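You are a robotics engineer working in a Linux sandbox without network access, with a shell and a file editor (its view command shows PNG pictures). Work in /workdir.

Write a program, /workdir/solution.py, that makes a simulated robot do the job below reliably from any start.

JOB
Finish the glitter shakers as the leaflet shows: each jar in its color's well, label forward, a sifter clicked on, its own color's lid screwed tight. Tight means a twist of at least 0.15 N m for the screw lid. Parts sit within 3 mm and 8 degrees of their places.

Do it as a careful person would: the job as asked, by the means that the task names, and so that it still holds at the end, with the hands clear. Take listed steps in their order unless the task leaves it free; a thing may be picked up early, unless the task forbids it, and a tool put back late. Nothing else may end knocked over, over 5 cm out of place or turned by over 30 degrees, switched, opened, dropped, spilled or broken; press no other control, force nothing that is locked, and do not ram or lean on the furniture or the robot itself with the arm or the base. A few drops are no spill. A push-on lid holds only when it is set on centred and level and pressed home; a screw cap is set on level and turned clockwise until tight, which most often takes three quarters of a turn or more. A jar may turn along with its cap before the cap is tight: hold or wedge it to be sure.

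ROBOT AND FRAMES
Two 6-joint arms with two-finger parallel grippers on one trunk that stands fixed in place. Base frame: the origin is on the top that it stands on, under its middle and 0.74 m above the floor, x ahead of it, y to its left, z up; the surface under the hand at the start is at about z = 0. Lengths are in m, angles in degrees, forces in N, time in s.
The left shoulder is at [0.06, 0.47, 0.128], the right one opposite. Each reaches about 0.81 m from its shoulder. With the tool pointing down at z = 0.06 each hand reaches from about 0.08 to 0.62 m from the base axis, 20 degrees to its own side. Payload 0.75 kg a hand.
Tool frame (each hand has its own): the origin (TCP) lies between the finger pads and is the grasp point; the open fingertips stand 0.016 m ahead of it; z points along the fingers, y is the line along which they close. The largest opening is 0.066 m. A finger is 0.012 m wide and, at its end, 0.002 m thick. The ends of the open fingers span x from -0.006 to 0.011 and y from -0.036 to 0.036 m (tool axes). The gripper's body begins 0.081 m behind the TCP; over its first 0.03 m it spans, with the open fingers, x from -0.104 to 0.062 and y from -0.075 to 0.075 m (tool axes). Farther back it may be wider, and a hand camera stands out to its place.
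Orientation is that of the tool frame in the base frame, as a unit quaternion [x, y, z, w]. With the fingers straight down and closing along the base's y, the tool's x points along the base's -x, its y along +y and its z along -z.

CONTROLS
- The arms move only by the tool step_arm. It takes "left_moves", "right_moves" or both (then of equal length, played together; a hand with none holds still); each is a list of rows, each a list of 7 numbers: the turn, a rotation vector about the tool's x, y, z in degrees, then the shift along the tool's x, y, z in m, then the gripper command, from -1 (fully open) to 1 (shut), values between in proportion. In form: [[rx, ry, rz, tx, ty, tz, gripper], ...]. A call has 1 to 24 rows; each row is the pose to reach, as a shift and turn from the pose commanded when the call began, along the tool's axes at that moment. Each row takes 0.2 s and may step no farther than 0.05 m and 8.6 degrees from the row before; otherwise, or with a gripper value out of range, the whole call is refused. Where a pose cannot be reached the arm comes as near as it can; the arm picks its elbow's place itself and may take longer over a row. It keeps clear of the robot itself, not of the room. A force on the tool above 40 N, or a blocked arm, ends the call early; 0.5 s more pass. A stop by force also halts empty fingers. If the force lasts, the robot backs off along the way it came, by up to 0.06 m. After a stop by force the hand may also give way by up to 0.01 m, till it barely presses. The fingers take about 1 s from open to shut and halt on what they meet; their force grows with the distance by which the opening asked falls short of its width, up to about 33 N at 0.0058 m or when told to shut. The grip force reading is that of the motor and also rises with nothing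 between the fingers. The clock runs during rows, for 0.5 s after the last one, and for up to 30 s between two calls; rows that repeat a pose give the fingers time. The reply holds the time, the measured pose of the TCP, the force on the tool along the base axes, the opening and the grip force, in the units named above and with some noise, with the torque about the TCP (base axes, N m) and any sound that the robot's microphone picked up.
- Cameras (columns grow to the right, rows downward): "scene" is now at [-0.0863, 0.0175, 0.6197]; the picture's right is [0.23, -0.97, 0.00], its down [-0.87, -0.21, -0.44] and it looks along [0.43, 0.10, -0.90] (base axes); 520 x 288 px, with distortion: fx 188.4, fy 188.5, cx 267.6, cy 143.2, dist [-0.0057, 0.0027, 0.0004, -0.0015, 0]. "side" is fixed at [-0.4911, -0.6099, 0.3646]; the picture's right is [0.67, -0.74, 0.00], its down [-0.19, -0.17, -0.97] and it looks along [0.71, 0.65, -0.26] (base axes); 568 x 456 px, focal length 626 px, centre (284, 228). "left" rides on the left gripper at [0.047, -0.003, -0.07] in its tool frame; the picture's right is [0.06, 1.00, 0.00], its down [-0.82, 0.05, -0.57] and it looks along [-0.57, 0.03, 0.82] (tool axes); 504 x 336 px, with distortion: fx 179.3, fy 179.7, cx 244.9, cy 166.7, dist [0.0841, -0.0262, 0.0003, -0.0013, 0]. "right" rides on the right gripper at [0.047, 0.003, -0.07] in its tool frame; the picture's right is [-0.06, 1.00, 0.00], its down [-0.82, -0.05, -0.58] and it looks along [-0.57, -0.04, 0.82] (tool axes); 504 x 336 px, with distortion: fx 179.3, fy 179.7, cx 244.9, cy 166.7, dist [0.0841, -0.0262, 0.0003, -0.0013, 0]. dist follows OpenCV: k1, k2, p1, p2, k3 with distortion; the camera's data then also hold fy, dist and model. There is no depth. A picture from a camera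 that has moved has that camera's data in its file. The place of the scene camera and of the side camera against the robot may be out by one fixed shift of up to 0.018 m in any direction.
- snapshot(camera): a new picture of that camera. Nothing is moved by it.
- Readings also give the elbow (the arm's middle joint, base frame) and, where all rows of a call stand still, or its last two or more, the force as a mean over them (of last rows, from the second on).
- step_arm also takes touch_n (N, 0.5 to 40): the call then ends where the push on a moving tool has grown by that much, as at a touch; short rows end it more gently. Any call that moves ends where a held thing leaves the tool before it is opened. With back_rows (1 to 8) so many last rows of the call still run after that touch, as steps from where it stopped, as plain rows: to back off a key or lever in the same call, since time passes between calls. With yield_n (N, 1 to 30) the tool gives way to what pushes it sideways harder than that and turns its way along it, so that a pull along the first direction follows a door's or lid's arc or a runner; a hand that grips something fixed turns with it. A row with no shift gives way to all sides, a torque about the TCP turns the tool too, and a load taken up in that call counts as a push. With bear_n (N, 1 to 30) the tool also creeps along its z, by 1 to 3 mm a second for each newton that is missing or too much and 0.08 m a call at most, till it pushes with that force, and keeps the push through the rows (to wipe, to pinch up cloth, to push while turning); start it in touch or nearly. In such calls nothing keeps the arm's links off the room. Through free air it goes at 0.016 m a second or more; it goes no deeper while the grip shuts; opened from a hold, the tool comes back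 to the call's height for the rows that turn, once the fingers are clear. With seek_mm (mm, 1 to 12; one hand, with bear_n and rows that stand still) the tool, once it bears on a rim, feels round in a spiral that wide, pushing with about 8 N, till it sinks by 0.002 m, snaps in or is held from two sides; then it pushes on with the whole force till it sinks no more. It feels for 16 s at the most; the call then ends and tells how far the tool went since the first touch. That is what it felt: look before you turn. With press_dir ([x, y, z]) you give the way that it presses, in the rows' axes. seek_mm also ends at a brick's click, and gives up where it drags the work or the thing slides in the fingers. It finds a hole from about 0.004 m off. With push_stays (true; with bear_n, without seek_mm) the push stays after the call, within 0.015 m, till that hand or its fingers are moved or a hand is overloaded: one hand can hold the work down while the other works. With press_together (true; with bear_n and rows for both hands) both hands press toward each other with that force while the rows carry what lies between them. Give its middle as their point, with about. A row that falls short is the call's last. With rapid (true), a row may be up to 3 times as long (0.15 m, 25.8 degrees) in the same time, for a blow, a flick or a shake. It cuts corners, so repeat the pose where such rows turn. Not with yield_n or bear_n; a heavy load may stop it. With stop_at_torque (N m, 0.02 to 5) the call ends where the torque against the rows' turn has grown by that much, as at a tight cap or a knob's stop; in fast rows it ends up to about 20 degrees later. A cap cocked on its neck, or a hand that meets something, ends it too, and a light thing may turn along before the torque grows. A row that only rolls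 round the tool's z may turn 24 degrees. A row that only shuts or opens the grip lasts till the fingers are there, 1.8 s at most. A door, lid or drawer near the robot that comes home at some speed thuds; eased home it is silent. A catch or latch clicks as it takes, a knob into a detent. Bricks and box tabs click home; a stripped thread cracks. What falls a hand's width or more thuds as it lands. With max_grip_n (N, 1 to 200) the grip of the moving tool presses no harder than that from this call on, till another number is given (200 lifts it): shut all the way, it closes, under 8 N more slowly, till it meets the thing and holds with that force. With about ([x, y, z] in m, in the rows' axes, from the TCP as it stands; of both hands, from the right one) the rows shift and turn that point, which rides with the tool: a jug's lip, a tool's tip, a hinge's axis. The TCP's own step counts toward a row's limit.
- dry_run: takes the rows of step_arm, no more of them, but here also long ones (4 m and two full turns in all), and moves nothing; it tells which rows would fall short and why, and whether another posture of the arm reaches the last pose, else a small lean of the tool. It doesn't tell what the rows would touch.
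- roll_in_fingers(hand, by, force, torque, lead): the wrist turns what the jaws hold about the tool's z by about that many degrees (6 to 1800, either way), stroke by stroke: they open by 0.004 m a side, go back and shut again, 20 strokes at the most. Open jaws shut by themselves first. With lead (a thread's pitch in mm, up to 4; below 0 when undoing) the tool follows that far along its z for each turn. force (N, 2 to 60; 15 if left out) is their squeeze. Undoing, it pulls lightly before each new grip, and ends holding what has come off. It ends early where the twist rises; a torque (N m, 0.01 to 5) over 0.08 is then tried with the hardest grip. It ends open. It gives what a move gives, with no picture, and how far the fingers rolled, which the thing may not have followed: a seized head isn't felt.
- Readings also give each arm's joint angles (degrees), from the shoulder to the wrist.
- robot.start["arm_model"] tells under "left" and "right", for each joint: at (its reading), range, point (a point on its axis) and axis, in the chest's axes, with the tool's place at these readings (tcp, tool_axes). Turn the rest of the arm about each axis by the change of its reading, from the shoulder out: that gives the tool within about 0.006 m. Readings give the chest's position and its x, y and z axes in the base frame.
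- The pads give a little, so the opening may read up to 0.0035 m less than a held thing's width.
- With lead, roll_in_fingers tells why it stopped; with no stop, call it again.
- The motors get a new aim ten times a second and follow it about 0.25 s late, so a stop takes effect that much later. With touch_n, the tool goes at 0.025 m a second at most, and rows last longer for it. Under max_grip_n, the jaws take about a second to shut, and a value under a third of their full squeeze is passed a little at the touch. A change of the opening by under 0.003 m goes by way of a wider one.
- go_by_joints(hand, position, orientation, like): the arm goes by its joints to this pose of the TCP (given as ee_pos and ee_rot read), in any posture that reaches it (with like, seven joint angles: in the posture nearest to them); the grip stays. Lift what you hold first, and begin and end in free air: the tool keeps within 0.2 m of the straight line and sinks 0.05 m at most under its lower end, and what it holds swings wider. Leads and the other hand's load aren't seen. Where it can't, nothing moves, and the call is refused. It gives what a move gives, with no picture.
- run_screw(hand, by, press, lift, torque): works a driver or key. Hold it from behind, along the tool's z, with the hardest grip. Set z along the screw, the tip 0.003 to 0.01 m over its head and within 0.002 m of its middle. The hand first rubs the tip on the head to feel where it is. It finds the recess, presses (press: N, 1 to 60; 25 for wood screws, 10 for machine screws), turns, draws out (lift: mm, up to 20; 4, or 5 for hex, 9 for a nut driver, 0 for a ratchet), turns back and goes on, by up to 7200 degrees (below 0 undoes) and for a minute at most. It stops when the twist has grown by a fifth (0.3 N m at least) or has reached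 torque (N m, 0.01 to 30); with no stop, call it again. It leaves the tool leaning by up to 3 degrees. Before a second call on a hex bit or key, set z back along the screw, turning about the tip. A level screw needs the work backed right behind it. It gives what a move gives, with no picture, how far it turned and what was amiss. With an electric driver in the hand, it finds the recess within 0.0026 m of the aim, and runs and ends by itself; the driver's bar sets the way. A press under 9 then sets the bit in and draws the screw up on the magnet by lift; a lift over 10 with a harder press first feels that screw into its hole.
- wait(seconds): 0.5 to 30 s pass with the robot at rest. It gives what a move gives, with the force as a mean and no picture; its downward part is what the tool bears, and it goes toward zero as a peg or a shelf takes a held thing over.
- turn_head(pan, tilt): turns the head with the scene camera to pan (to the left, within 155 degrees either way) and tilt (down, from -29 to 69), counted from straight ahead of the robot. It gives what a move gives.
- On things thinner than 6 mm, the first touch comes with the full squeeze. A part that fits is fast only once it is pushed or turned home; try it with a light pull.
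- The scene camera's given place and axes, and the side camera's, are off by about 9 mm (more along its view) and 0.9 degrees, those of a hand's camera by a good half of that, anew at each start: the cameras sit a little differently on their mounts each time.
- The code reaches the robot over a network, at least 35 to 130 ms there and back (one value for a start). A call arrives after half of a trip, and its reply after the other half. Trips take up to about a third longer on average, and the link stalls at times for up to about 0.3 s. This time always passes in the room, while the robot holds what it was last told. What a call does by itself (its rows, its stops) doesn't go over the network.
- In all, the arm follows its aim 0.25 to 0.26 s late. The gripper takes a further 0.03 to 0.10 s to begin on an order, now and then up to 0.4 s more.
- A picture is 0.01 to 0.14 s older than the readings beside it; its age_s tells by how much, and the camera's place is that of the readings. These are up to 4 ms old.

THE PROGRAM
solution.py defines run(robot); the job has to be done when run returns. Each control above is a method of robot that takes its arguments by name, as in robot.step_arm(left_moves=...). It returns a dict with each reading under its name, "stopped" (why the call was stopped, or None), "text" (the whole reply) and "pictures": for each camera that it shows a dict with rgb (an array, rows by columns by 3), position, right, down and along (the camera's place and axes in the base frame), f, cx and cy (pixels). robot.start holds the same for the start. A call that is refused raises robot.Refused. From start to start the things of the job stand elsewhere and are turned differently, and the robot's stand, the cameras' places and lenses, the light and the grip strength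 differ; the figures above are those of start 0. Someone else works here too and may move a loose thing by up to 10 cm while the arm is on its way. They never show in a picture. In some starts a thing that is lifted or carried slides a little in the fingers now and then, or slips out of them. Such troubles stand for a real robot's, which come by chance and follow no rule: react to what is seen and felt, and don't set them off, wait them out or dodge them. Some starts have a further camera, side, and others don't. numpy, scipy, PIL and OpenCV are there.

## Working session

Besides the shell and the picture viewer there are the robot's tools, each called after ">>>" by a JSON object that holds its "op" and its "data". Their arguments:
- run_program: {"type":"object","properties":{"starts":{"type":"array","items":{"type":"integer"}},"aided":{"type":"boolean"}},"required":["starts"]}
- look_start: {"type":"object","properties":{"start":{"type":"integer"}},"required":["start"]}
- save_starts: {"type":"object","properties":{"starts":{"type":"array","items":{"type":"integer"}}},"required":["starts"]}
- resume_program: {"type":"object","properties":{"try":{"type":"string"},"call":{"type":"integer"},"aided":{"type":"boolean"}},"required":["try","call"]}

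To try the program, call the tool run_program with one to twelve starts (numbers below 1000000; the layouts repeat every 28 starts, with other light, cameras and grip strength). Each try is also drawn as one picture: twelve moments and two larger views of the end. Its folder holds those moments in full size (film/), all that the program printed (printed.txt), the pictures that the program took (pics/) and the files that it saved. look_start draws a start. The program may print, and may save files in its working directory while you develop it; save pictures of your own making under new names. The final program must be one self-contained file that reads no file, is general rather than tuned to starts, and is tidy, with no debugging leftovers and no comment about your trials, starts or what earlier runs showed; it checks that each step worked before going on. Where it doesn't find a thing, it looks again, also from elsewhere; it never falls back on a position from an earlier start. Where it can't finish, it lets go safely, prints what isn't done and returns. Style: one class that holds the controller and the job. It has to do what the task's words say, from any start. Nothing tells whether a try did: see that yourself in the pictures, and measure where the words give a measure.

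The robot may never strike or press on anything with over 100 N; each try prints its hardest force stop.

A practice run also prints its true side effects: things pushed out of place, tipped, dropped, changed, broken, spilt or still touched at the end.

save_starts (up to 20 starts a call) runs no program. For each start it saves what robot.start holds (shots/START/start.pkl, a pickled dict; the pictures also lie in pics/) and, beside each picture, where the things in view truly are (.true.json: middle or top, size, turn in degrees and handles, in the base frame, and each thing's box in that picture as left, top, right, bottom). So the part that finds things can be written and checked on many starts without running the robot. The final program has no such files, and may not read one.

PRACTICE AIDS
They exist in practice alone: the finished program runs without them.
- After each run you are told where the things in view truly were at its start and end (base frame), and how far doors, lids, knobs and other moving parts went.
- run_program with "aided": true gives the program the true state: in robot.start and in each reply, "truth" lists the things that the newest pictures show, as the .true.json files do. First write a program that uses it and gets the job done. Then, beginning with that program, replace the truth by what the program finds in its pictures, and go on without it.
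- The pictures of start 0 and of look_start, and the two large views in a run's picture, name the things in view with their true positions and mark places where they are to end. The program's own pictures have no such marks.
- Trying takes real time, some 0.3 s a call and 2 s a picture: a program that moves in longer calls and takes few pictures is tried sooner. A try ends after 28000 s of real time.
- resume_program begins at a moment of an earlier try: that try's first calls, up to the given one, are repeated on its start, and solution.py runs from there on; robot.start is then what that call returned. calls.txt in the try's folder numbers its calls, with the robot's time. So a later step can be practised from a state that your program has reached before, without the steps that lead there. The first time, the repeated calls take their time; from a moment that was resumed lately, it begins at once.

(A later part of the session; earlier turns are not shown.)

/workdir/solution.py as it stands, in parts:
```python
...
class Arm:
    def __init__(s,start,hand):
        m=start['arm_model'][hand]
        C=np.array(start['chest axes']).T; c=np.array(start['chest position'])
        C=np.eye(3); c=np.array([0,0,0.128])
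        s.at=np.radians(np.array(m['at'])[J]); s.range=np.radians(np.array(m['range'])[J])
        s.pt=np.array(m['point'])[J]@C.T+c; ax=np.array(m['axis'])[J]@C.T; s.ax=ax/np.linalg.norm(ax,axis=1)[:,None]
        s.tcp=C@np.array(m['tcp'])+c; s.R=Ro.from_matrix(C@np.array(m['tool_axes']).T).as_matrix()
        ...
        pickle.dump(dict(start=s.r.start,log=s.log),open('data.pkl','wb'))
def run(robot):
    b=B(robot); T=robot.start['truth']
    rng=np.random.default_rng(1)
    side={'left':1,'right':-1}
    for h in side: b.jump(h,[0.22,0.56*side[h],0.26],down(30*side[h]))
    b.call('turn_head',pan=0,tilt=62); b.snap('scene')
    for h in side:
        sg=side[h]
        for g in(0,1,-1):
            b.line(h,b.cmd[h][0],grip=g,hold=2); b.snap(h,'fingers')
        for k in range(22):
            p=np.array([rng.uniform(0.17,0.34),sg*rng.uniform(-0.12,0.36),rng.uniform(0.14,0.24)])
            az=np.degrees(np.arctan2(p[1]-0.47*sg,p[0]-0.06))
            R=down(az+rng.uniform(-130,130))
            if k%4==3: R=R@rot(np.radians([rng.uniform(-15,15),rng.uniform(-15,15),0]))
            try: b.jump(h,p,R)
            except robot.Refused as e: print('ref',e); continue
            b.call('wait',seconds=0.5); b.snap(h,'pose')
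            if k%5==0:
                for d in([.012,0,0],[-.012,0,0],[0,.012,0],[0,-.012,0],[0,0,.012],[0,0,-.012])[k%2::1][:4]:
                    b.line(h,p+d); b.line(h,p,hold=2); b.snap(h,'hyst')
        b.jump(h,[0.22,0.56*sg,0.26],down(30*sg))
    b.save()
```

View /workdir/tmp/a.png

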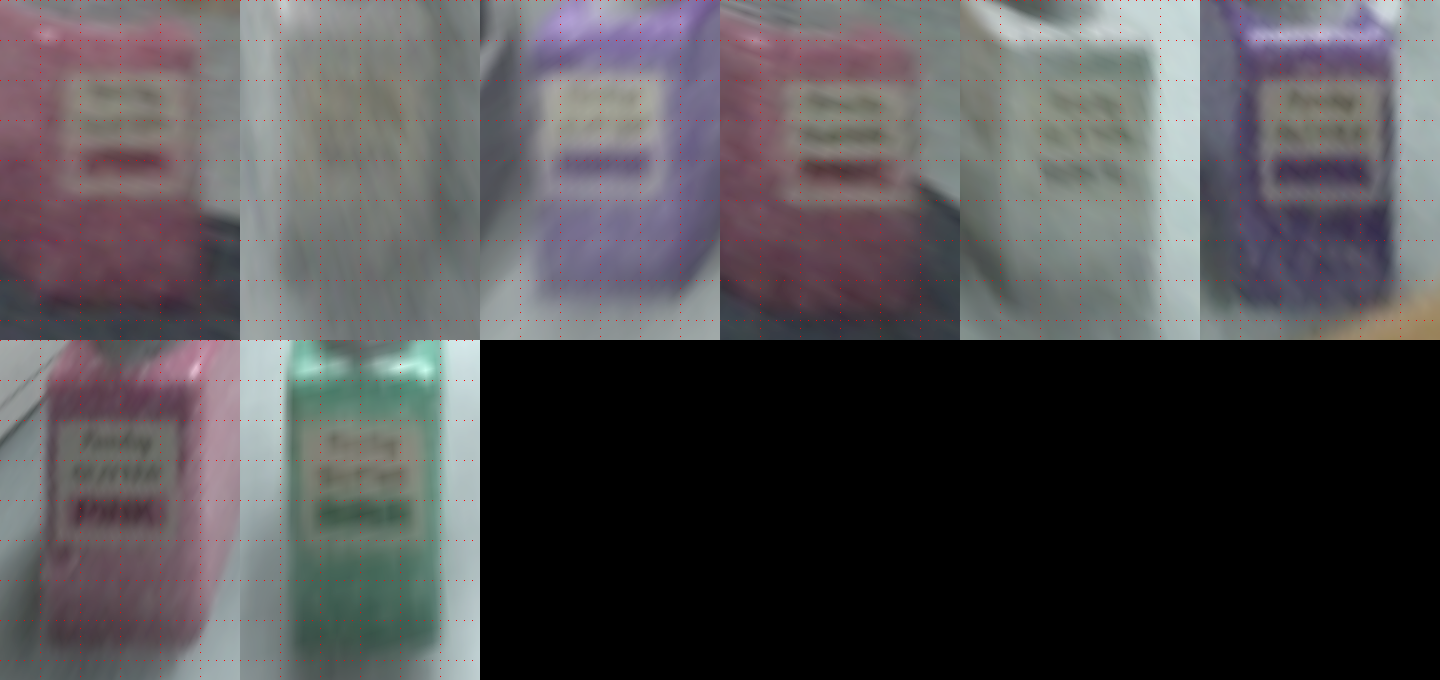

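```bash
cd /workdir
mkdir -p parts; cat > parts/p0_head.py <<'E'
"""Finish the glitter shakers: jars into their wells, sifters clicked on, lids screwed tight.

The arms' readings and the cameras' mounts are a few millimetres and degrees off, so every
picture also calibrates the robot: the outlines of known things are fitted to it, and one least
squares problem ties all these sightings, the places of the things and the robot's errors together.
Moves are planned against a model of the table and driven with the joints' friction allowed for.
"""
from types import SimpleNamespace as Record

import cv2
import numpy as np
from scipy.spatial.transform import Rotation

DEG = np.pi / 180
UP = np.array([0.0, 0.0, 1.0])
HANDS = ("left", "right")
SIDE = {"left": 1, "right": -1}

# The arms. Joints: swing, shoulder, elbow, forearm roll, wrist pitch, wrist roll.
SHOULDER = {hand: np.array([0.06, 0.47 * SIDE[hand], 0.128]) for hand in HANDS}
LINKS = np.array([[0, 0, 0], [0.0595, 0, 0.3], [0, 0, 0.3], [0, 0, 0], [0, 0, 0], [0, 0, 0.2]])
JOINT_AXES = (2, 1, 1, 2, 1, 2)
JOINT_LOW = np.array([-170, -100, 23, -170, 10, -167]) * DEG
JOINT_HIGH = np.array([170, 67, 172, 170, 122, 167]) * DEG
OPEN = 0.066
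TIP = 0.016

# How far off each arm may be: joint zeros, sag of shoulder and elbow, base, camera place and turn.
ARM_DOUBT = np.r_[np.array([0.6, 0.6, 0.6, 2, 0.8, 3, 0.3, 0.3]) * DEG, [0.003] * 3, [0.005] * 3, [0.6 * DEG] * 3]
SCENE_DOUBT = np.r_[[0.01] * 3, [1 * DEG] * 3]
ERRORS_OF = {"left": slice(0, 17), "right": slice(17, 34), "scene": slice(34, 40)}

# The things. Each has its origin in the middle of its foot; labels face along its -y.
COLOURS = ("pink", "white", "green", "purple")
CADDY = np.array([0.15, 0.042, 0.038])
WELL_HALF = 0.0219
WELL_PITCH = 0.072
WELL_FLOOR = 0.006
JAR_HALF = 0.0202
JAR_SHOULDER = 0.070
NECK_RADIUS = 0.019
HEIGHT = {"jar": 0.087, "sifter": 0.0098, "lid": 0.021, "caddy": CADDY[2]}
RADIUS = {"jar": 0.0153, "sifter": 0.0179, "lid": 0.0215}
LEAFLET = np.array([0.21, 0.0965, 0.265])
TRAYS = ((0.1, 0.1), (0.1, 0.145))
TRAY_FLOOR = 0.004
TRAY_RIM = 0.01


E
cat > parts/p1_geom.py <<'E'
# ---------------------------------------------------------------------------------------------
# Geometry and kinematics


def turn(axis, angle):
    """Rotation matrices about the x, y or z axis (0, 1, 2), for one angle or an array of them."""
    angle = np.asarray(angle, float)
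    i, j = (axis + 1) % 3, (axis + 2) % 3
    out = np.zeros(angle.shape + (3, 3))
    out[..., axis, axis] = 1
    out[..., i, i] = out[..., j, j] = np.cos(angle)
    out[..., j, i] = np.sin(angle)
    out[..., i, j] = -np.sin(angle)
    return out


def rotation(vector):
    return Rotation.from_rotvec(vector).as_matrix()


def rotation_vector(matrix):
    return Rotation.from_matrix(matrix).as_rotvec()


def transposed(matrix):
    return np.swapaxes(matrix, -1, -2)


def apply(matrix, vector):
    return (matrix @ np.asarray(vector, float)[..., None])[..., 0]


def norm(vector):
    return np.linalg.norm(vector, axis=-1)


def wrap(angle, period=2 * np.pi):
    return (angle + period / 2) % period - period / 2


def heading(angle):
    return np.stack([np.cos(angle), np.sin(angle), np.zeros_like(angle)], -1)


def bearing(vector):
    return np.arctan2(vector[..., 1], vector[..., 0])


def downward(yaw, pitch=0.0):
    """Tool axes with the fingers down and the camera looking along yaw; pitch leans them that way."""
    return turn(2, yaw) @ turn(1, np.pi - np.asarray(pitch))


def yaw_of(tool):
    return wrap(bearing(tool[..., 1]) - np.pi / 2)


def forward(joints):
    """Place and axes of the tool, and a point and the axis of each joint, from the shoulder."""
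    axes, place = np.eye(3), np.zeros(joints.shape[:-1] + (3,))
    points, lines = [], []
    for k, axis in enumerate(JOINT_AXES):
        axes = axes @ turn(axis, joints[..., k])
        points.append(place)
        lines.append(axes[..., axis])
        place = place + axes @ LINKS[k]
    return place, axes, np.stack(points, -2), np.stack(lines, -2)


def inverse(place, axes):
    """Joint angles, elbow up, for a tool pose given from the shoulder."""
    wrist = place - apply(axes, LINKS[5])
    upper, fore = norm(LINKS[1]), norm(LINKS[2])
    crank = np.arctan2(LINKS[1, 0], LINKS[1, 2])
    bend = np.arccos(np.clip((norm(wrist) ** 2 - upper**2 - fore**2) / (2 * upper * fore), -1, 1))
    lean = np.arctan2(norm(wrist[..., :2]), wrist[..., 2])
    shoulder = lean - crank - np.arctan2(fore * np.sin(bend), upper + fore * np.cos(bend))
    rest = transposed(turn(2, bearing(wrist)) @ turn(1, shoulder + bend + crank)) @ axes
    return np.stack([bearing(wrist), shoulder, bend + crank, bearing(rest[..., 2]),
                     np.arccos(np.clip(rest[..., 2, 2], -1, 1)), np.arctan2(rest[..., 2, 1], -rest[..., 2, 0])], -1)


def levers(joints):
    """How far the arm's weight hangs out from the shoulder and from the elbow, each up to about 1."""
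    elbow = np.sin(joints[..., 1] + joints[..., 2])
    return np.stack([0.6 * np.sin(joints[..., 1] + 0.2) + 0.45 * elbow, elbow], -1)


def joint_errors(joints, errors):
    out = np.zeros_like(joints) + errors[:6]
    out[..., 1:3] += levers(joints) * errors[6:8]
    return out


def route(start, goal, centre, step):
    """Poses from one to another, swinging round the shoulder, so the wrist never rolls past its end."""
    ends = []
    for place, axes in (start, goal):
        out, yaw = place - centre, yaw_of(axes)
        ends.append(np.r_[bearing(out), norm(out[:2]), out[2], wrap(yaw - bearing(out)),
                          rotation_vector(downward(yaw).T @ axes)])
    change = ends[1] - ends[0]
    length = norm([change[0] * max(ends[0][1], ends[1][1]), change[1], change[2]])
    angle = norm([change[0] + change[3], *change[4:]])
    count = int(np.ceil(max(length / step, angle / min(7 * DEG, step * 5), 1)))
    way = ends[0] + change * np.arange(1, count + 1)[:, None] / count
    places = centre + heading(way[:, 0]) * way[:, 1:2] + UP * way[:, 2:3]
    return places, downward(way[:, 0] + way[:, 3]) @ rotation(way[:, 4:])


def solid(centre, axes, half, rounding=0.0):
    """A box whose upright edges are rounded; with no width of its own it is a cylinder."""
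    return np.r_[centre, np.ravel(axes), half, rounding]


def cylinder(foot, radius, height):
    return solid(foot + UP * height / 2, np.eye(3), [0, 0, height / 2], radius)


def rod(start, end, radius):
    along = (end - start) / norm(end - start)
    axes = turn(2, bearing(along)) @ turn(1, np.arccos(along[2]))
    return solid((start + end) / 2, axes, [0, 0, norm(end - start) / 2], radius)


def distance_to(solids, points):
    """Distance from each point to the nearest of the solids, below zero inside one."""
    nearest = np.full(points.shape[:-1], np.inf)
    for body in solids:
        out = np.abs((points - body[:3]) @ body[3:12].reshape(3, 3)) - body[12:15]
        x, y, z = out[..., 0], out[..., 1], out[..., 2]
        side = np.hypot(np.maximum(x, 0), np.maximum(y, 0)) + np.minimum(np.maximum(x, y), 0) - body[15]
        apart = np.hypot(np.maximum(side, 0), np.maximum(z, 0)) + np.minimum(np.maximum(side, z), 0)
        nearest = np.minimum(nearest, apart)
    return nearest


def hand_balls(gap):
    """Balls (x, y, z, radius) in the tool frame that cover the fingers, the gripper and its cameras."""
    balls = []
    for side in (-1, 1):
        for rise in (0.0015, 0.008, 0.016, 0.027, 0.042, 0.06, 0.08):
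            taper = min(rise, 0.06)
            radius = 0.0012 + 0.27 * taper
            near, far = 0.011 + 0.17 * taper - radius, -0.006 - 0.3 * taper + radius
            for x in np.linspace(far, near, 3 if rise < 0.02 else 2):
                balls.append([x, side * (gap / 2 + radius), TIP - rise, radius])
        balls += [[x, side * y, -0.1, 0.02] for x in (-0.018, 0.018) for y in (0.02, 0.057)]
        balls += [[-0.085, side * 0.01, -0.102, 0.022], [-0.085, side * 0.01, -0.125, 0.024]]
    balls += [[0.05, 0, -0.078, 0.014], [-0.05, 0, -0.125, 0.02], [0, 0, -0.14, 0.04], [0, 0, -0.2, 0.042]]
    return np.array(balls)


def part_balls(kind):
    """Balls that cover a carried part, in its own frame."""
    if kind == "jar":
        return np.array([[x, y, z, 0.007] for x in (-0.0142, 0.0142) for y in (-0.0142, 0.0142)
                         for z in (0.007, 0.025, 0.045)])
    rim = heading(np.arange(8) * np.pi / 4) * (RADIUS[kind] - 0.005) + UP * 0.005
    return np.c_[rim, np.full(8, 0.005)]


def solids_of(thing):
    axes = turn(2, thing.yaw)
    if thing.kind == "caddy":
        return [solid(thing.place + UP * CADDY[2] / 2, axes, CADDY * [1, 1, 0.5])]
    if thing.kind == "jar":
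        body = solid(thing.place + UP * JAR_SHOULDER / 2, axes, [JAR_HALF - 0.003] * 2 + [JAR_SHOULDER / 2], 0.003)
        return [body, cylinder(thing.place, NECK_RADIUS, HEIGHT["jar"])]
    if thing.kind == "tray":
        x, y = np.array(thing.half) - 0.003
        rims = [([side * x, 0], [0.003, y]) for side in (-1, 1)] + [([0, side * y], [x, 0.003]) for side in (-1, 1)]
        return [solid(thing.place + axes @ [*at, TRAY_RIM / 2], axes, [*half, TRAY_RIM / 2]) for at, half in rims]
    if thing.kind == "leaflet":
        lean = np.arctan2(2 * LEAFLET[1], LEAFLET[2])
        sheet = solid(thing.place + UP * LEAFLET[2] / 2, axes @ turn(0, -lean),
                      [LEAFLET[0], 0.003, LEAFLET[2] / 2 / np.cos(lean)])
        prop = solid(thing.place + axes @ [0, LEAFLET[1] / 2, LEAFLET[2] / 4], axes, LEAFLET * [1, 0.5, 0.25])
        return [sheet, prop]
    return [cylinder(thing.place, RADIUS[thing.kind], HEIGHT[thing.kind])]


def robot_solids():
    """The camera post and the arms' bases."""
    out = [cylinder(np.zeros(3), 0.048, 0.06), rod(np.array([0, 0, 0.05]), np.array([-0.14, 0, 0.6]), 0.025)]
    for shoulder in SHOULDER.values():
        foot = shoulder * [1, 1, 0]
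        out += [cylinder(foot, 0.105, 0.01), cylinder(foot, 0.072, 0.08), cylinder(foot, 0.05, 0.17)]
    return out


E
cat > parts/p2_vision.py <<'E'
# ---------------------------------------------------------------------------------------------
# Pictures and outlines. An outline is an array of points, each with the direction of its edge.


def make_view(name, picture):
    """A picture with its camera's data and a map of the directions of its edges."""
    rgb = np.asarray(picture["rgb"], np.float32)
    axes = Rotation.from_matrix(np.array([picture["right"], picture["down"], picture["along"]]).T).as_matrix()
    place = np.array(picture["position"], float)
    view = Record(name=name, rgb=rgb, smooth=cv2.GaussianBlur(rgb, (0, 0), 0.6), given=(place, axes),
                  place=place, axes=axes, focal=np.array([picture["f"], picture.get("fy", picture["f"])]),
                  centre=np.array([picture["cx"], picture["cy"]]) - 0.25,
                  dist=np.array(picture.get("dist", np.zeros(5)), float), clear=np.ones(rgb.shape[:2], bool))
    view.grain = edge_directions(view.smooth)
    return view


def edge_directions(image, faint=0.12):
    """Per pixel, the doubled angle of the colour gradient as a vector: about 1 long on a clear edge."""
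    level = np.log(image + 20)
    across, down = cv2.Sobel(level, cv2.CV_32F, 1, 0), cv2.Sobel(level, cv2.CV_32F, 0, 1)
    xx, xy, yy = (across * across).sum(2), (across * down).sum(2), (down * down).sum(2)
    return np.dstack([xx - yy, 2 * xy]) / (xx + yy + faint)[..., None]


def doubled(normals):
    x, y = normals[..., 0], normals[..., 1]
    return np.stack([x * x - y * y, 2 * x * y], -1)


def project(view, points):
    """Pixels of points in the base frame; those behind the camera or far aside land off the picture."""
    local = (points - view.place) @ view.axes
    depth = np.maximum(local[..., 2], 1e-4)
    x, y = local[..., 0] / depth, local[..., 1] / depth
    k1, k2, p1, p2, k3 = view.dist
    r2 = np.minimum(x * x + y * y, 3.0)
    gain = 1 + r2 * (k1 + r2 * (k2 + r2 * k3))
    bent = np.stack([x * gain + 2 * p1 * x * y + p2 * (r2 + 2 * x * x),
                     y * gain + 2 * p2 * x * y + p1 * (r2 + 2 * y * y)], -1)
    return np.where(local[..., 2:] > 0.005, np.clip(bent * view.focal + view.centre, -3000, 3000), -3000)


def sample(image, pixels):
    """The image's values at pixels (any array of column, row), between pixel centres as well."""
    flat = pixels.reshape(-1, 2).astype(np.float32)
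    padded = np.zeros((len(flat) // 1024 * 1024 + 1024, 2), np.float32)
    padded[:len(flat)] = flat
    out = cv2.remap(image, padded.reshape(-1, 1024, 2), None, cv2.INTER_LINEAR, borderMode=cv2.BORDER_REPLICATE)
    channels = 1 if image.ndim == 2 else image.shape[2]
    return out.reshape(-1, channels)[:len(flat)].reshape(pixels.shape[:-1] + image.shape[2:])


def in_picture(view, pixels):
    rows, columns = view.clear.shape
    u, v = np.round(pixels[..., 0]).astype(int), np.round(pixels[..., 1]).astype(int)
    inside = (u > 2) & (u < columns - 3) & (v > 2) & (v < rows - 3)
    return inside & view.clear[np.clip(v, 0, rows - 1), np.clip(u, 0, columns - 1)]


def hidden(eye, points, solids):
    """Which points have one of the solids between them and the eye."""
    out = np.zeros(points.shape[:-1], bool)
    for body in solids:
        axes = body[3:12].reshape(3, 3)
        start, ray = (points - body[:3]) @ axes, (eye - points) @ axes + 1e-9
        half = body[12:15] + [body[15], body[15], 0]
        near, far = (-half - start) / ray, (half - start) / ray
        enter = np.maximum(np.minimum(near, far).max(-1), 0)
        leave = np.minimum(np.maximum(near, far).min(-1), 1)
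        through = leave > enter + 1e-3
        if not body[12]:
            closest = -(start[..., :2] * ray[..., :2]).sum(-1) / (ray[..., :2] ** 2).sum(-1)
            through &= norm(start[..., :2] + np.clip(closest, enter, leave)[..., None] * ray[..., :2]) < body[15]
        out |= through
    return out


def line(start, end, step, margin=0.08):
    start, end = np.array(start, float), np.array(end, float)
    share = np.linspace(margin, 1 - margin, max(3, int(norm(end - start) / step)))[:, None]
    return np.c_[start + (end - start) * share, np.tile((end - start) / norm(end - start), (len(share), 1))]


def loop(corners, step):
    return np.vstack([line(a, b, step) for a, b in zip(corners, np.roll(corners, -1, 0))])


def rectangle(half_x, half_y, z, step, x=0.0):
    return loop([[x - half_x, -half_y, z], [x + half_x, -half_y, z], [x + half_x, half_y, z], [x - half_x, half_y, z]],
                step)


def ring(radius, z, count=36):
    angles = np.arange(count) * 2 * np.pi / count
    return np.c_[heading(angles) * radius + UP * z, heading(angles + np.pi / 2)]


def well_offset(index):
    return np.array([WELL_PITCH * (index - 1.5), 0, 0])


def jar_body(eye):
    """The silhouette of a jar's rounded square body, seen from eye (in the jar's frame)."""
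    fillet = 0.003
    core, top = JAR_HALF - fillet, JAR_SHOULDER - fillet
    edges = []
    for side in range(4):
        out, along = heading(side * np.pi / 2), heading((side + 1) * np.pi / 2)
        corner = (out + along) * core
        if (eye @ out > JAR_HALF) != (eye @ along > JAR_HALF):
            edges.append((line(corner + UP * 0.012, corner + UP * top, 0.005), out + along))
        if eye @ out <= JAR_HALF:
            edges.append((line((out - along) * core + UP * top, corner + UP * top, 0.004), out + UP))
    for edge, outward in edges:
        normal = np.cross(edge[:, 3:], eye - edge[:, :3])
        sign = np.sign(normal @ outward)[:, None]
        edge[:, :3] += fillet * sign * normal / norm(normal)[:, None]
        edge[:, 3:] *= sign
    body = np.vstack([edge for edge, _ in edges])
    return body[~hidden(eye, body[:, :3], [cylinder(UP * JAR_SHOULDER, NECK_RADIUS + 0.001, 0.017)])]


def outline(thing, eye):
    """The edges by which a thing is known, in its own frame, seen from eye in that frame."""
    if thing.kind == "caddy":
        wells = [rectangle(WELL_HALF, WELL_HALF, CADDY[2], 0.006, well_offset(k)[0]) * [1, 1, 1, -1, -1, -1]
                 for k in range(4)]
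        return np.vstack([rectangle(*CADDY, 0.007)] + wells)
    if thing.kind == "tray":
        return rectangle(*thing.half, TRAY_RIM - 0.002, 0.012)
    if thing.kind == "leaflet":
        x, y, z = LEAFLET
        return loop([[-x, -y, 0], [x, -y, 0], [x, y, z], [-x, y, z]], 0.012)
    if thing.kind == "jar":
        mouth = ring(0.0165 if thing.colour == "white" else RADIUS["jar"], HEIGHT["jar"])
        return np.vstack([mouth, jar_body(eye)])
    return ring(RADIUS[thing.kind], HEIGHT[thing.kind])


def finger_corners(gap, side, length):
    """A finger's silhouette in the tool frame: up its near edge, its two tip corners, up its inner edge."""
    near, inner = np.array([0.0091, 0, 0.0161]), np.array([-0.0009, -0.0002, 0.0156])
    corners = np.array([near + length * np.array([0.169, 0.54, -1]), near,
                        inner, inner + length * np.array([-0.365, 0.102, -1])])
    return (corners + [0, gap / 2, 0]) * [1, side, 1]


def finger_outline(gap):
    corners = [finger_corners(gap, side, 0.02)[::side] for side in (-1, 1)]
    return np.vstack([line(a, b, 0.0018, 0.15) for finger in corners for a, b in zip(finger, finger[1:])])


def mask_fingers(view, tool, gap, margin):
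    covered = np.zeros(view.clear.shape, np.uint8)
    rows, columns = covered.shape
    for side in (-1, 1):
        shape = project(view, finger_corners(gap, side, 0.05) @ tool[1].T + tool[0])
        inner = shape[3] + 3 * (shape[3] - shape[2])
        border = columns / 2 + side * columns
        shape = np.vstack([[border, shape[0, 1]], shape, inner, [border, 2 * rows]])
        cv2.fillPoly(covered, [np.round(shape).astype(np.int32)], 1)
    view.clear = cv2.dilate(covered, np.ones((2 * margin + 1,) * 2, np.uint8)) == 0


def drawn(view, edges, place, axes):
    """Where an outline at that pose lies in the picture: its points, pixels and their normals."""
    points = apply(axes[..., None, :, :], edges[:, :3]) + place[..., None, :]
    pixels = project(view, points)
    along = project(view, points + 1e-4 * apply(axes[..., None, :, :], edges[:, 3:])) - pixels
    return points, pixels, along[..., ::-1] * [-1, 1] / (norm(along)[..., None] + 1e-12)


def agreement(view, edges, places, axes, blur):
    """How well the picture's edges follow an outline at each of many poses, from about 0 to 1."""
    grain = cv2.GaussianBlur(view.grain, (0, 0), blur) if blur else view.grain
    _, pixels, normals = drawn(view, edges, places, axes)
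    return ((sample(grain, pixels) * doubled(normals)).sum(-1) * in_picture(view, pixels)).mean(-1)


def nearest_edges(view, pixels, normals, reach):
    """Along each normal, the offset of the clearest colour step within reach, and its strength."""
    steps = np.arange(-reach - 1, reach + 1.01, 0.5)
    across = pixels[:, None] + steps[:, None] * normals[:, None]
    along = normals[:, None, ::-1] * [-1, 1]
    profile = sum(sample(view.smooth, across + k * along) for k in (-1, 0, 1)) / 3
    slope = norm(profile[:, 2:] - profile[:, :-2])
    before, here, after = slope[:, :-2], slope[:, 1:-1], slope[:, 2:]
    merit = np.where((here >= after) & (here > before), np.sqrt(here) * np.exp(-0.5 * (steps[2:-2] / reach) ** 2), 0)
    best = (np.arange(len(pixels)), merit.argmax(1))
    shift = (before - after)[best] / np.minimum((before - 2 * here + after)[best], -1e-6)
    return steps[2:-2][best[1]] + 0.25 * np.clip(shift, -1, 1), np.where(merit[best] > 0, here[best], 0)


def fit_outline(view, edges, place, axes, doubt, reaches=(3, 2, 1.5, 1.5)):
    """Move an outline onto the picture's edges, by about doubt (shift and turn) at most.

    Gives the pose, the share of the outline that found an edge, and what the picture alone says
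    about the pose as weights and pull: a further change d costs d.weights.d - 2 pull.d.
    """
    stiffness = np.diag(1 / np.r_[doubt, 0.2] ** 2)
    moved = np.zeros(7)
    for reach in reaches:
        _, pixels, normals = drawn(view, edges, place, axes)
        offsets, strength = nearest_edges(view, pixels, normals, reach)
        targets = pixels + offsets[:, None] * normals
        trust = in_picture(view, pixels) * strength**2 / (strength**2 + 5**2)
        for _ in range(3):
            points = edges[:, :3] @ axes.T + place
            pixels = project(view, points)
            misses = ((targets - pixels) * normals).sum(1) - moved[6]
            slopes = ((project(view, points + 1e-5 * np.eye(3)[:, None]) - pixels) * normals).sum(2).T / 1e-5
            slopes = np.c_[slopes, np.cross(points - place, slopes), np.ones(len(points))]
            weighted = slopes.T * trust / (1 + (misses / (0.4 * reach)) ** 2) ** 2 / 0.4**2
            weights, pull = weighted @ slopes, weighted @ misses
            step = np.linalg.solve(weights + stiffness, pull - stiffness @ moved)
            place, axes, moved = place + step[:3], rotation(step[3:6]) @ axes, moved + step
    pull = pull - weights @ step
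    bloom = weights[:6, 6] / (weights[6, 6] + stiffness[6, 6])
    return Record(place=place, axes=axes, share=np.mean((np.abs(misses) < 0.8) & (trust > 0.35)),
                  weights=weights[:6, :6] - np.outer(bloom, weights[6, :6]),
                  pull=pull[:6] - bloom * (pull[6] - stiffness[6, 6] * moved[6]))


def best_shift(view, edges, place, axes, reach):
    """The place, up to reach pixels aside in the picture, where an outline fits best."""
    points, pixels, normals = drawn(view, edges, place, axes)
    steps = np.arange(-reach, reach + 0.1)
    shifts = np.stack(np.meshgrid(steps, steps), -1).reshape(-1, 2)
    moved = pixels + shifts[:, None]
    merit = ((sample(view.grain, moved) * doubled(normals)).sum(-1) * in_picture(view, moved)).mean(-1)
    shift = shifts[np.argmax(merit - 0.08 * (norm(shifts) / reach) ** 2)]
    middle = points.mean(0)
    slopes = (project(view, middle + 1e-4 * np.eye(3)[:2]) - project(view, middle)).T / 1e-4
    return place + np.r_[np.linalg.lstsq(slopes, shift, rcond=None)[0], 0]


E
cat > parts/p4_core.py <<'E'
# ---------------------------------------------------------------------------------------------


class Trouble(Exception):
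    """A step didn't work out."""


class ShakerJob:
    """The controller of the two arms and the job that they do."""

    def __init__(self, robot):
        self.robot = robot
        self.state = robot.start
        self.sounds = ""
        self.errors = np.zeros(40)
        self.marks, self.sightings, self.things, self.clutter = [], [], [], []
        self.caddy = None
        self.arms = {}
        for hand in HANDS:
            place, axes = self.read_pose(hand)
            camera = make_view(hand, robot.start["pictures"][hand])
            self.arms[hand] = Record(
                mount=(axes.T @ (camera.place - place), axes.T @ camera.axes), aim=None, way=np.zeros(6),
                trim=np.zeros((2, 6)), grip=-1.0, load=None, hold=None, fingers_known=False)

    # -- What the robot reads, and what that means in truth ------------------------------------

    def call(self, control, **arguments):
        reply = getattr(self.robot, control)(**arguments)
        if "left_ee_pos" in reply:
            self.state = reply
        return reply

    def read_pose(self, hand):
        return np.array(self.state[hand + "_ee_pos"]), Rotation.from_quat(self.state[hand + "_ee_rot"]).as_matrix()

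    def read_joints(self, hand):
        place, axes = self.read_pose(hand)
        return inverse(place - SHOULDER[hand], axes)

    def gap(self, hand):
        return self.state[hand + "_finger_gap"]

    def true_arm(self, hand, joints):
        """As forward, but in the base frame and with the arm's errors allowed for."""
        errors = self.errors[ERRORS_OF[hand]]
        place, axes, points, lines = forward(joints + joint_errors(joints, errors))
        base = SHOULDER[hand] + errors[8:11]
        return place + base, axes, points + base, lines

    def pose(self, hand):
        return self.true_arm(hand, self.read_joints(hand))[:2]

    def joints_for(self, hand, place, axes):
        """What the joints read when the tool truly has that pose."""
        errors = self.errors[ERRORS_OF[hand]]
        joints = inverse(place - SHOULDER[hand] - errors[8:11], axes)
        return joints - joint_errors(joints, errors)

    def camera_on(self, hand, place, axes):
        errors, mount = self.errors[ERRORS_OF[hand]], self.arms[hand].mount
        return place + apply(axes, mount[0] + errors[11:14]), axes @ rotation(errors[14:17]) @ mount[1]

    def camera_of(self, name, reading):
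        """A camera's true pose, and how it shifts and turns with each of its errors."""
        if name == "scene":
            errors = self.errors[ERRORS_OF[name]]
            place, axes = reading
            return place + axes @ errors[:3], axes @ rotation(errors[3:]), np.kron(np.eye(2), axes)
        tool_place, tool, points, lines = self.true_arm(name, reading)
        place, axes = self.camera_on(name, tool_place, tool)
        joints = np.vstack([np.cross(lines, place - points).T, lines.T])
        return place, axes, np.c_[joints, joints[:, 1:3] * levers(reading), np.eye(6)[:, :3], np.kron(np.eye(2), tool)]

    # -- Sightings and calibration -------------------------------------------------------------

    def picture(self, name):
        view = make_view(name, self.call("snapshot", camera=name)["pictures"][name])
        view.reading = view.given
        if name in HANDS:
            mount = self.arms[name].mount
            tool = view.axes @ mount[1].T
            view.reading = inverse(view.place - tool @ mount[0] - SHOULDER[name], tool)
            view.gap = self.gap(name)
        self.aim_view(view)
        return view

    def aim_view(self, view):
        """Give a view its camera's pose as it is now known."""
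        view.place, view.axes, _ = self.camera_of(view.name, view.reading)
        if view.name in HANDS:
            view.tool = self.true_arm(view.name, view.reading)[:2]
            mask_fingers(view, view.tool, view.gap, 3 if self.arms[view.name].fingers_known else 14)

    def add_thing(self, kind, place, yaw=0.0, colour=None, **more):
        thing = Record(kind=kind, colour=colour, seat=None, **more)
        self.things.append(thing)
        self.set_place(thing, place, yaw)
        return thing

    def set_place(self, thing, place, yaw, doubt=0.02, height_doubt=0.003):
        """A thing stands somewhere anew: earlier sightings of it go on serving the calibration only."""
        thing.place, thing.yaw = np.array(place, float), yaw
        if thing.kind in ("caddy", "tray", "leaflet"):
            height_doubt = 0.0002
        thing.mark = len(self.marks)
        self.marks.append(Record(guess=np.r_[place, yaw], value=np.r_[place, yaw],
                                 doubt=np.array([doubt, doubt, height_doubt, 0.3])))

    def obstacles(self, but=()):
        held = [arm.load for arm in self.arms.values()]
        return [body for thing in self.things if not any(thing is other for other in (*but, *held))
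                for body in solids_of(thing)] + self.clutter

    def visible_outline(self, view, thing):
        """The part of a thing's outline that this view should show, and what share of it that is."""
        axes = turn(2, thing.yaw)
        edges = outline(thing, (view.place - thing.place) @ axes)
        points, pixels, _ = drawn(view, edges, thing.place, axes)
        seen = in_picture(view, pixels)
        if seen.any():
            screens = self.obstacles([thing] + [tray for tray in self.things if tray.kind == "tray"])
            for hand, arm in self.arms.items():
                screens += self.load_solids(hand) + (self.arm_solids(hand) if hand != view.name else [])
            seen &= ~hidden(view.place, points + UP * 0.0005, screens + robot_solids())
        return edges[seen], seen.mean()

    def load_solids(self, hand):
        arm = self.arms[hand]
        if arm.load is None:
            return []
        place, axes = self.pose(hand)
        radius = 0.029 if arm.load.kind == "jar" else RADIUS[arm.load.kind] + 0.001
        return [cylinder(place + axes @ arm.hold[0], radius, HEIGHT[arm.load.kind])]

    def arm_solids(self, hand):
        place, axes, points, _ = self.true_arm(hand, self.read_joints(hand))
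        return [rod(points[1], points[2], 0.045), rod(points[2], points[4], 0.04),
                solid(place + axes @ [-0.02, 0, -0.16], axes, [0.085, 0.075, 0.08]),
                solid(place + axes @ [0, 0, -0.032], axes, [0.022, 0.068, 0.05])]

    def sight(self, view, thing, reach=4, least=0.5):
        """Fit a thing where it is expected in a view; keep the sighting if the fit is good."""
        edges, share = self.visible_outline(view, thing)
        if share < (0.15 if thing.kind == "caddy" else least) or len(edges) < 14:
            return None
        axes = turn(2, thing.yaw)
        place = best_shift(view, edges, thing.place, axes, reach)
        tilt = 1.5 * DEG if thing.kind == "caddy" else 0.2 * DEG
        fit = fit_outline(view, edges, place, axes, [0.005, 0.005, 0.003, tilt, tilt, 5 * DEG])
        fit.good = fit.share > 0.6
        if fit.good:
            self.keep_sighting(view, thing.mark, fit)
        return fit

    def keep_sighting(self, view, mark, fit):
        """Store a fit in its camera's frame, as rows of a least squares problem."""
        values, vectors = np.linalg.eigh(fit.weights + 1e-6 * np.eye(6))
        root = np.sqrt(np.maximum(values, 1e-6))
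        rows, aims = (vectors * root).T, vectors.T @ fit.pull / root
        slack = np.r_[[0.0003 + 0.001 * norm(fit.place - view.place)] * 3, [0.15 * DEG] * 3]
        soften = np.linalg.inv(np.linalg.cholesky(np.eye(6) + (rows * slack**2) @ rows.T))
        self.sightings.append(Record(
            name=view.name, reading=view.reading, mark=mark, place=(fit.place - view.place) @ view.axes,
            axes=view.axes.T @ fit.axes, rows=soften @ rows @ np.kron(np.eye(2), view.axes), aims=soften @ aims))

    def adjust(self, rounds=2):
        """Find the robot's errors and the things' places that agree best with all sightings."""
        doubt = np.concatenate([ARM_DOUBT, ARM_DOUBT, SCENE_DOUBT] + [mark.doubt for mark in self.marks])
        for _ in range(rounds):
            off = np.concatenate([self.errors] + [mark.value - mark.guess for mark in self.marks])
            matrix, pull = np.diag(1 / doubt**2), -off / doubt**2
            cameras = {}
            for seen in self.sightings:
                if id(seen.reading) not in cameras:
                    cameras[id(seen.reading)] = self.camera_of(seen.name, seen.reading)
                columns, slopes, miss = self.sighting_terms(seen, *cameras[id(seen.reading)])
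                weight = 1 / (1 + miss @ miss / 25)
                matrix[np.ix_(columns, columns)] += weight * slopes.T @ slopes
                pull[columns] -= weight * slopes.T @ miss
            step = np.linalg.solve(matrix, pull)
            self.errors += step[:40]
            for mark, change in zip(self.marks, step[40:].reshape(-1, 4)):
                mark.value += change
        for thing in self.things:
            value = self.marks[thing.mark].value
            thing.place, thing.yaw = value[:3].copy(), value[3]

    def sighting_terms(self, seen, eye, camera, effects):
        """The unknowns that a sighting bears on, its slopes against them and its present misfit."""
        columns = np.arange(40)[ERRORS_OF[seen.name]]
        if seen.mark is None:
            place, axes = self.true_arm(seen.name, seen.reading)[:2]
            columns, effects, own = columns[11:], effects[:, 11:], np.zeros((6, 0))
        else:
            value = self.marks[seen.mark].value
            place, axes = value[:3], turn(2, value[3])
            columns, own = np.r_[columns, 40 + 4 * seen.mark + np.arange(4)], np.eye(6)[:, [0, 1, 2, 5]]
        slopes = np.c_[-np.vstack([effects[:3] + np.cross(effects[3:].T, place - eye).T, effects[3:]]), own]
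        twist = cv2.Rodrigues(camera.T @ axes @ seen.axes.T)[0][:, 0]
        miss = seen.rows @ np.r_[(place - eye) @ camera - seen.place, twist] - seen.aims
        return columns, seen.rows @ np.kron(np.eye(2), camera.T) @ slopes, miss

    def sight_fingers(self, hand, views):
        """Tie a hand's camera to its fingertips: they stay dark while the background changes."""
        view = Record(**vars(views[-1]))
        view.smooth = np.max([other.smooth for other in views], axis=0)
        view.smooth = np.minimum(view.smooth, np.percentile(view.smooth[:100], 10))
        view.clear = np.ones_like(view.clear)
        edges = finger_outline(view.gap)
        fit = fit_outline(view, edges, *view.tool, [0.005] * 3 + [0.7 * DEG] * 3, (16, 12, 8, 5, 3, 2, 1.5, 1.5))
        if fit.share > 0.8:
            self.keep_sighting(view, None, fit)
            self.arms[hand].fingers_known = True
        return fit

    # -- Driving the arms ----------------------------------------------------------------------

    def lag(self, hand, joints, way):
        """How far a joint's aim has to lead it when it last moved that way: sag and friction."""
        shoulder, elbow = levers(joints)
        sag = np.array([0, -0.3 - 0.85 * shoulder, -0.48 * elbow, 0, 0, 0])
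        friction = np.array([0.12, 0.22 + 0.45 * shoulder, 0.38, 0.15, 0.2, 0.28])
        trim = self.arms[hand].trim
        return (sag + friction * way) * DEG + np.where(way > 0, trim[1], trim[0])

    def rows_for(self, hand, aims, grip):
        """Rows of step_arm that take the arm's aim through these joint angles."""
        start, frame = forward(self.arms[hand].aim)[:2]
        places, axes = forward(aims)[:2]
        rows = np.c_[rotation_vector(frame.T @ axes) / DEG, (places - start) @ frame, np.full(len(aims), grip)]
        return rows.tolist()

    def renew_aim(self, hand):
        """Make the arm's aim known again, after a call that has left it somewhere of its own."""
        arm = self.arms[hand]
        joints = self.read_joints(hand)
        arm.way = np.zeros(6)
        arm.aim = joints + self.lag(hand, joints, arm.way)
        place, axes = forward(arm.aim)[:2]
        self.call("go_by_joints", hand=hand, position=(place + SHOULDER[hand]).tolist(),
                  orientation=Rotation.from_matrix(axes).as_quat().tolist(), like=self.state[hand + "_joint angles"])

    def drive(self, hand, places, axes, free=True, **options):
        """Take the tool through these poses, one a row. In free air, learn the joints' lag from it."""
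        arm = self.arms[hand]
        if arm.aim is None:
            self.renew_aim(hand)
        joints = start = self.read_joints(hand)
        aims, aim = [], arm.aim
        for wanted in self.joints_for(hand, places, axes):
            moves = np.abs(wanted - joints) > np.array([0.04, 0.04, 0.05, 0.1, 0.1, 0.3]) * DEG
            arm.way = np.where(moves, np.sign(wanted - joints), arm.way)
            joints = np.where(moves, wanted, joints)
            goal = np.where(moves, wanted + self.lag(hand, wanted, arm.way), aim)
            (here, frame), (there, turned) = forward(aim)[:2], forward(goal)[:2]
            parts = int(max(norm(there - here) / 0.048, norm(rotation_vector(frame.T @ turned)) / (8.2 * DEG))) + 1
            aims += [aim + (goal - aim) * (k + 1) / parts for k in range(parts)]
            aim = goal
        aims.append(aim)
        for batch in np.array_split(aims, -(-len(aims) // 21)):
            reply = self.call("step_arm", **{hand + "_moves": self.rows_for(hand, batch, arm.grip)}, **options)
            arm.aim = batch[-1]
            if reply["stopped"]:
                arm.aim = None
                return reply
        miss = joints - self.read_joints(hand)
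        if free and np.abs(miss).max() < 1.5 * DEG:
            for row, way in enumerate((-1, 1)):
                arm.trim[row] += 0.6 * miss * (arm.way == way) * (joints != start)
            arm.trim = np.clip(arm.trim, -0.6 * DEG, 0.6 * DEG)
        return reply

    def glide(self, hand, place, axes, step=0.035, **options):
        """Drive straight to a pose nearby."""
        return self.drive(hand, *route(self.pose(hand), (place, axes), SHOULDER[hand], step), **options)

    def miss(self, hand, place, axes, point=np.zeros(3)):
        """How far a point that rides with the tool is from where that pose would have it."""
        here, frame = self.pose(hand)
        return place + axes @ point - here - frame @ point

    def settle(self, hand, place, axes, within=0.0007, point=np.zeros(3), tries=5):
        """Nudge the tool until a point on it is that close to its goal; the height counts for less."""
        for _ in range(tries):
            if norm(self.miss(hand, place, axes, point) * [1, 1, 0.5]) < within:
                break
            self.drive(hand, place[None], axes[None])

    def set_gap(self, hand, gap, rows=1):
        arm = self.arms[hand]
        arm.grip = float(np.clip(1 - 2 * gap / OPEN, -1, 1))
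        return self.call("step_arm", **{hand + "_moves": [[0.0] * 6 + [arm.grip]] * rows})

E
cat > dev/rec.py <<'E'


import pickle, traceback, time
np.set_printoptions(precision=2, suppress=True, linewidth=200)
class Rec:
    def __init__(s, robot):
        s.r = robot; s.start = robot.start; s.Refused = robot.Refused; s.log = []; s.truth = robot.start.get('truth')
    def __getattr__(s, name):
        def f(**k):
            try: r = getattr(s.r, name)(**k)
            except s.Refused as e:
                s.log.append((name, k, str(e))); print('REFUSED', len(s.log), name, e); raise
            s.log.append((name, k, {a: b for a, b in r.items() if a != 'pictures'}))
            if r.get('truth'): s.truth = r['truth']
            if r.get('stopped'): print('   #%d stopped:' % len(s.log), r['stopped'])
            return r
        return f
    def save(s, **more):
        st = {a: b for a, b in s.start.items() if a != 'pictures'}
        pickle.dump(dict(start=st, log=s.log, **more), open('log.pkl', 'wb'))
E
cat > dev/build.py <<'E'
import sys,glob
src=''.join(open(f).read() for f in sorted(glob.glob('/workdir/parts/p*.py')))
open('/workdir/dev/lib.py','w').write(src)
if len(sys.argv)>1:
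    i=src.find('\ndef run(robot)')
    if i>0: src=src[:i]
    src+=open('/workdir/dev/rec.py').read()+''.join(open(f).read() for f in sys.argv[1:])
open('/workdir/solution.py','w').write(src)
compile(src,'solution.py','exec')
E
cat > dev/exp2.py <<'E'

def from_truth(J, T):
    for t in T:
        k = {'shaker caddy': 'caddy', 'glitter jar': 'jar', 'sifter': 'sifter', 'screw lid': 'lid', 'shaker leaflet': 'leaflet', 'lid tray': 'tray', 'jar tray': 'tray'}.get(t['name'])
        if not k: continue
        n = sum(x.kind == k for x in J.things)
        th = J.add_thing(k, [*t['centre'][:2], t['foot_top_z'][0]], t['yaw'] * DEG, COLOURS[n] if k in ('jar', 'lid') else None)
        J.marks[th.mark].doubt[:2] = 0.0005
        if k == 'tray': th.half = np.array(t['size'][:2]) / 2
        if k == 'caddy': J.caddy = th
def coarse_turn(J, view):
    edges, _ = J.visible_outline(view, J.caddy)
    a = np.arange(-6, 6.1, 1) * DEG
    G = np.stack(np.meshgrid(a, a, a), -1).reshape(-1, 3); R = rotation(G)
    places = view.place + apply(R, J.caddy.place - view.place); axes = R @ turn(2, J.caddy.yaw)
    k = agreement(view, edges[::2], places, axes, 1.5).argmax()
    fit = fit_outline(view, edges, places[k], axes[k], [.01] * 3 + [3 * DEG] * 3, (5, 4, 3, 2, 1.5, 1.5))
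    print('coarse', G[k] / DEG, fit.share)
    J.keep_sighting(view, J.caddy.mark, fit)
def park(J, h):
    a = SIDE[h] * 70 * DEG
    J.glide(h, SHOULDER[h] * [1, 1, 0] + heading(a) * 0.3 + UP * 0.25, downward(a))
def lookall(J, h, verbose=False):
    v = J.picture(h); out = []
    for t in J.things:
        if t.kind in ('tray', 'leaflet') or any(t is a.load for a in J.arms.values()): continue
        f = J.sight(v, t)
        if f is not None: out.append('%s%s %.2f %s' % (t.kind[0], (t.colour or '')[:2], f.share, (f.place - t.place) * 1000))
    J.adjust(); J.aim_view(v)
    if verbose: print('  look', len(J.robot.log), out)
    return v
def calib(J, h):
    az = bearing(J.caddy.place - SHOULDER[h]); views = []
    for rel, back in ((0, 0.1), (-70, 0.06), (70, 0.06), (0, 0.2)):
        c = J.caddy.place - heading(az) * back
        yaw = az + rel * DEG
        J.glide(h, c + UP * 0.2, downward(yaw))
        v = J.picture(h); views.append(v)
        if len(views) == 1: coarse_turn(J, v); J.adjust(4); J.aim_view(v)
        for t in J.things:
            if t.kind not in ('tray', 'leaflet'): J.sight(v, t, 6)
        J.adjust(3)
    for v in views: J.aim_view(v)
    f = J.sight_fingers(h, views); J.adjust(3)
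    e = J.errors[ERRORS_OF[h]]
    print('calib', h, 'fingers', f.share, e[:8] / DEG, e[8:14] * 1000, e[14:] / DEG)
def truth_near(J, name, p):
    T = [t for t in J.robot.truth if t['name'] == name]
    return min(T, key=lambda t: norm(np.array(t['centre']) - p))
def main(J):
    for h in HANDS: park(J, h)
    J.call('turn_head', pan=0, tilt=62); J.picture('scene')
    from_truth(J, J.robot.truth)
    rng = np.random.default_rng(0)
    for h in HANDS:
        calib(J, h)
        for t in J.things:
            if t.kind != ('jar' if h == 'left' else 'lid') or not 0.2 < norm((t.place - SHOULDER[h])[:2]) < 0.5 or t.place[0] > 0.41 or t.place[0] < 0.12: continue
            az = bearing(t.place - SHOULDER[h])
            for rel in (-90, 0, 90):
                yaw = az + rel * DEG
                p = t.place * [1, 1, 0] + UP * 0.135 - heading(yaw) * (0.03 if t.kind == 'jar' else 0)
                J.glide(h, p, downward(yaw)); lookall(J, h, True)
                for k in range(3):
                    q = p + np.r_[rng.uniform(-.012, .012, 2), rng.uniform(0, .02)]
                    J.glide(h, q, downward(yaw)); m = [J.miss(h, q, downward(yaw)) * 1000]
                    for i in range(2):
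                        J.drive(h, q[None], downward(yaw)[None]); m.append(J.miss(h, q, downward(yaw)) * 1000)
                    print('settle', *m)
        e = J.errors[ERRORS_OF[h]]
        print('final', h, e[:8] / DEG, e[8:14] * 1000, e[14:] / DEG, J.arms[h].trim / DEG)
        park(J, h)
def run(robot):
    r = Rec(robot); J = ShakerJob(r)
    try: main(J)
    except Exception: traceback.print_exc(file=__import__('sys').stdout)
    r.save(errors=J.errors)
E
python3 dev/build.py dev/exp2.py; cd dev; python3 - <<'E'
from lib import *
import pickle
s=pickle.load(open('../shots/0/start.pkl','rb'))
J=ShakerJob(Record(start=s))
for h in HANDS:
    q=J.read_joints(h); print(q/DEG,s[h+'_joint angles'],J.pose(h)[0],s[h+'_ee_pos'])
print(downward(0.,0.3).round(2), yaw_of(downward(1.,0.3)))
E
```

```text
[-53.37732876  23.37027959  58.17896025   0.11491063  99.36760122
 -53.01575848] [53.4, 23.4, 0.0, 58.1, 0.0, 99.4, 53.0] [0.339  0.0953 0.2239] [0.339, 0.0953, 0.2239]
[ 4.90180828e+01 -3.04403682e+00  7.51961604e+01 -3.29096801e-02
  1.08580943e+02  4.87786131e+01] [49.0, -3.0, 0.0, 75.2, 0.0, 108.6, 48.8] [ 0.2742 -0.2236  0.3227] [0.2742, -0.2236, 0.3227]
[[-0.96  0.    0.3 ]
 [ 0.    1.    0.  ]
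 [-0.3   0.   -0.96]] 1.0
```

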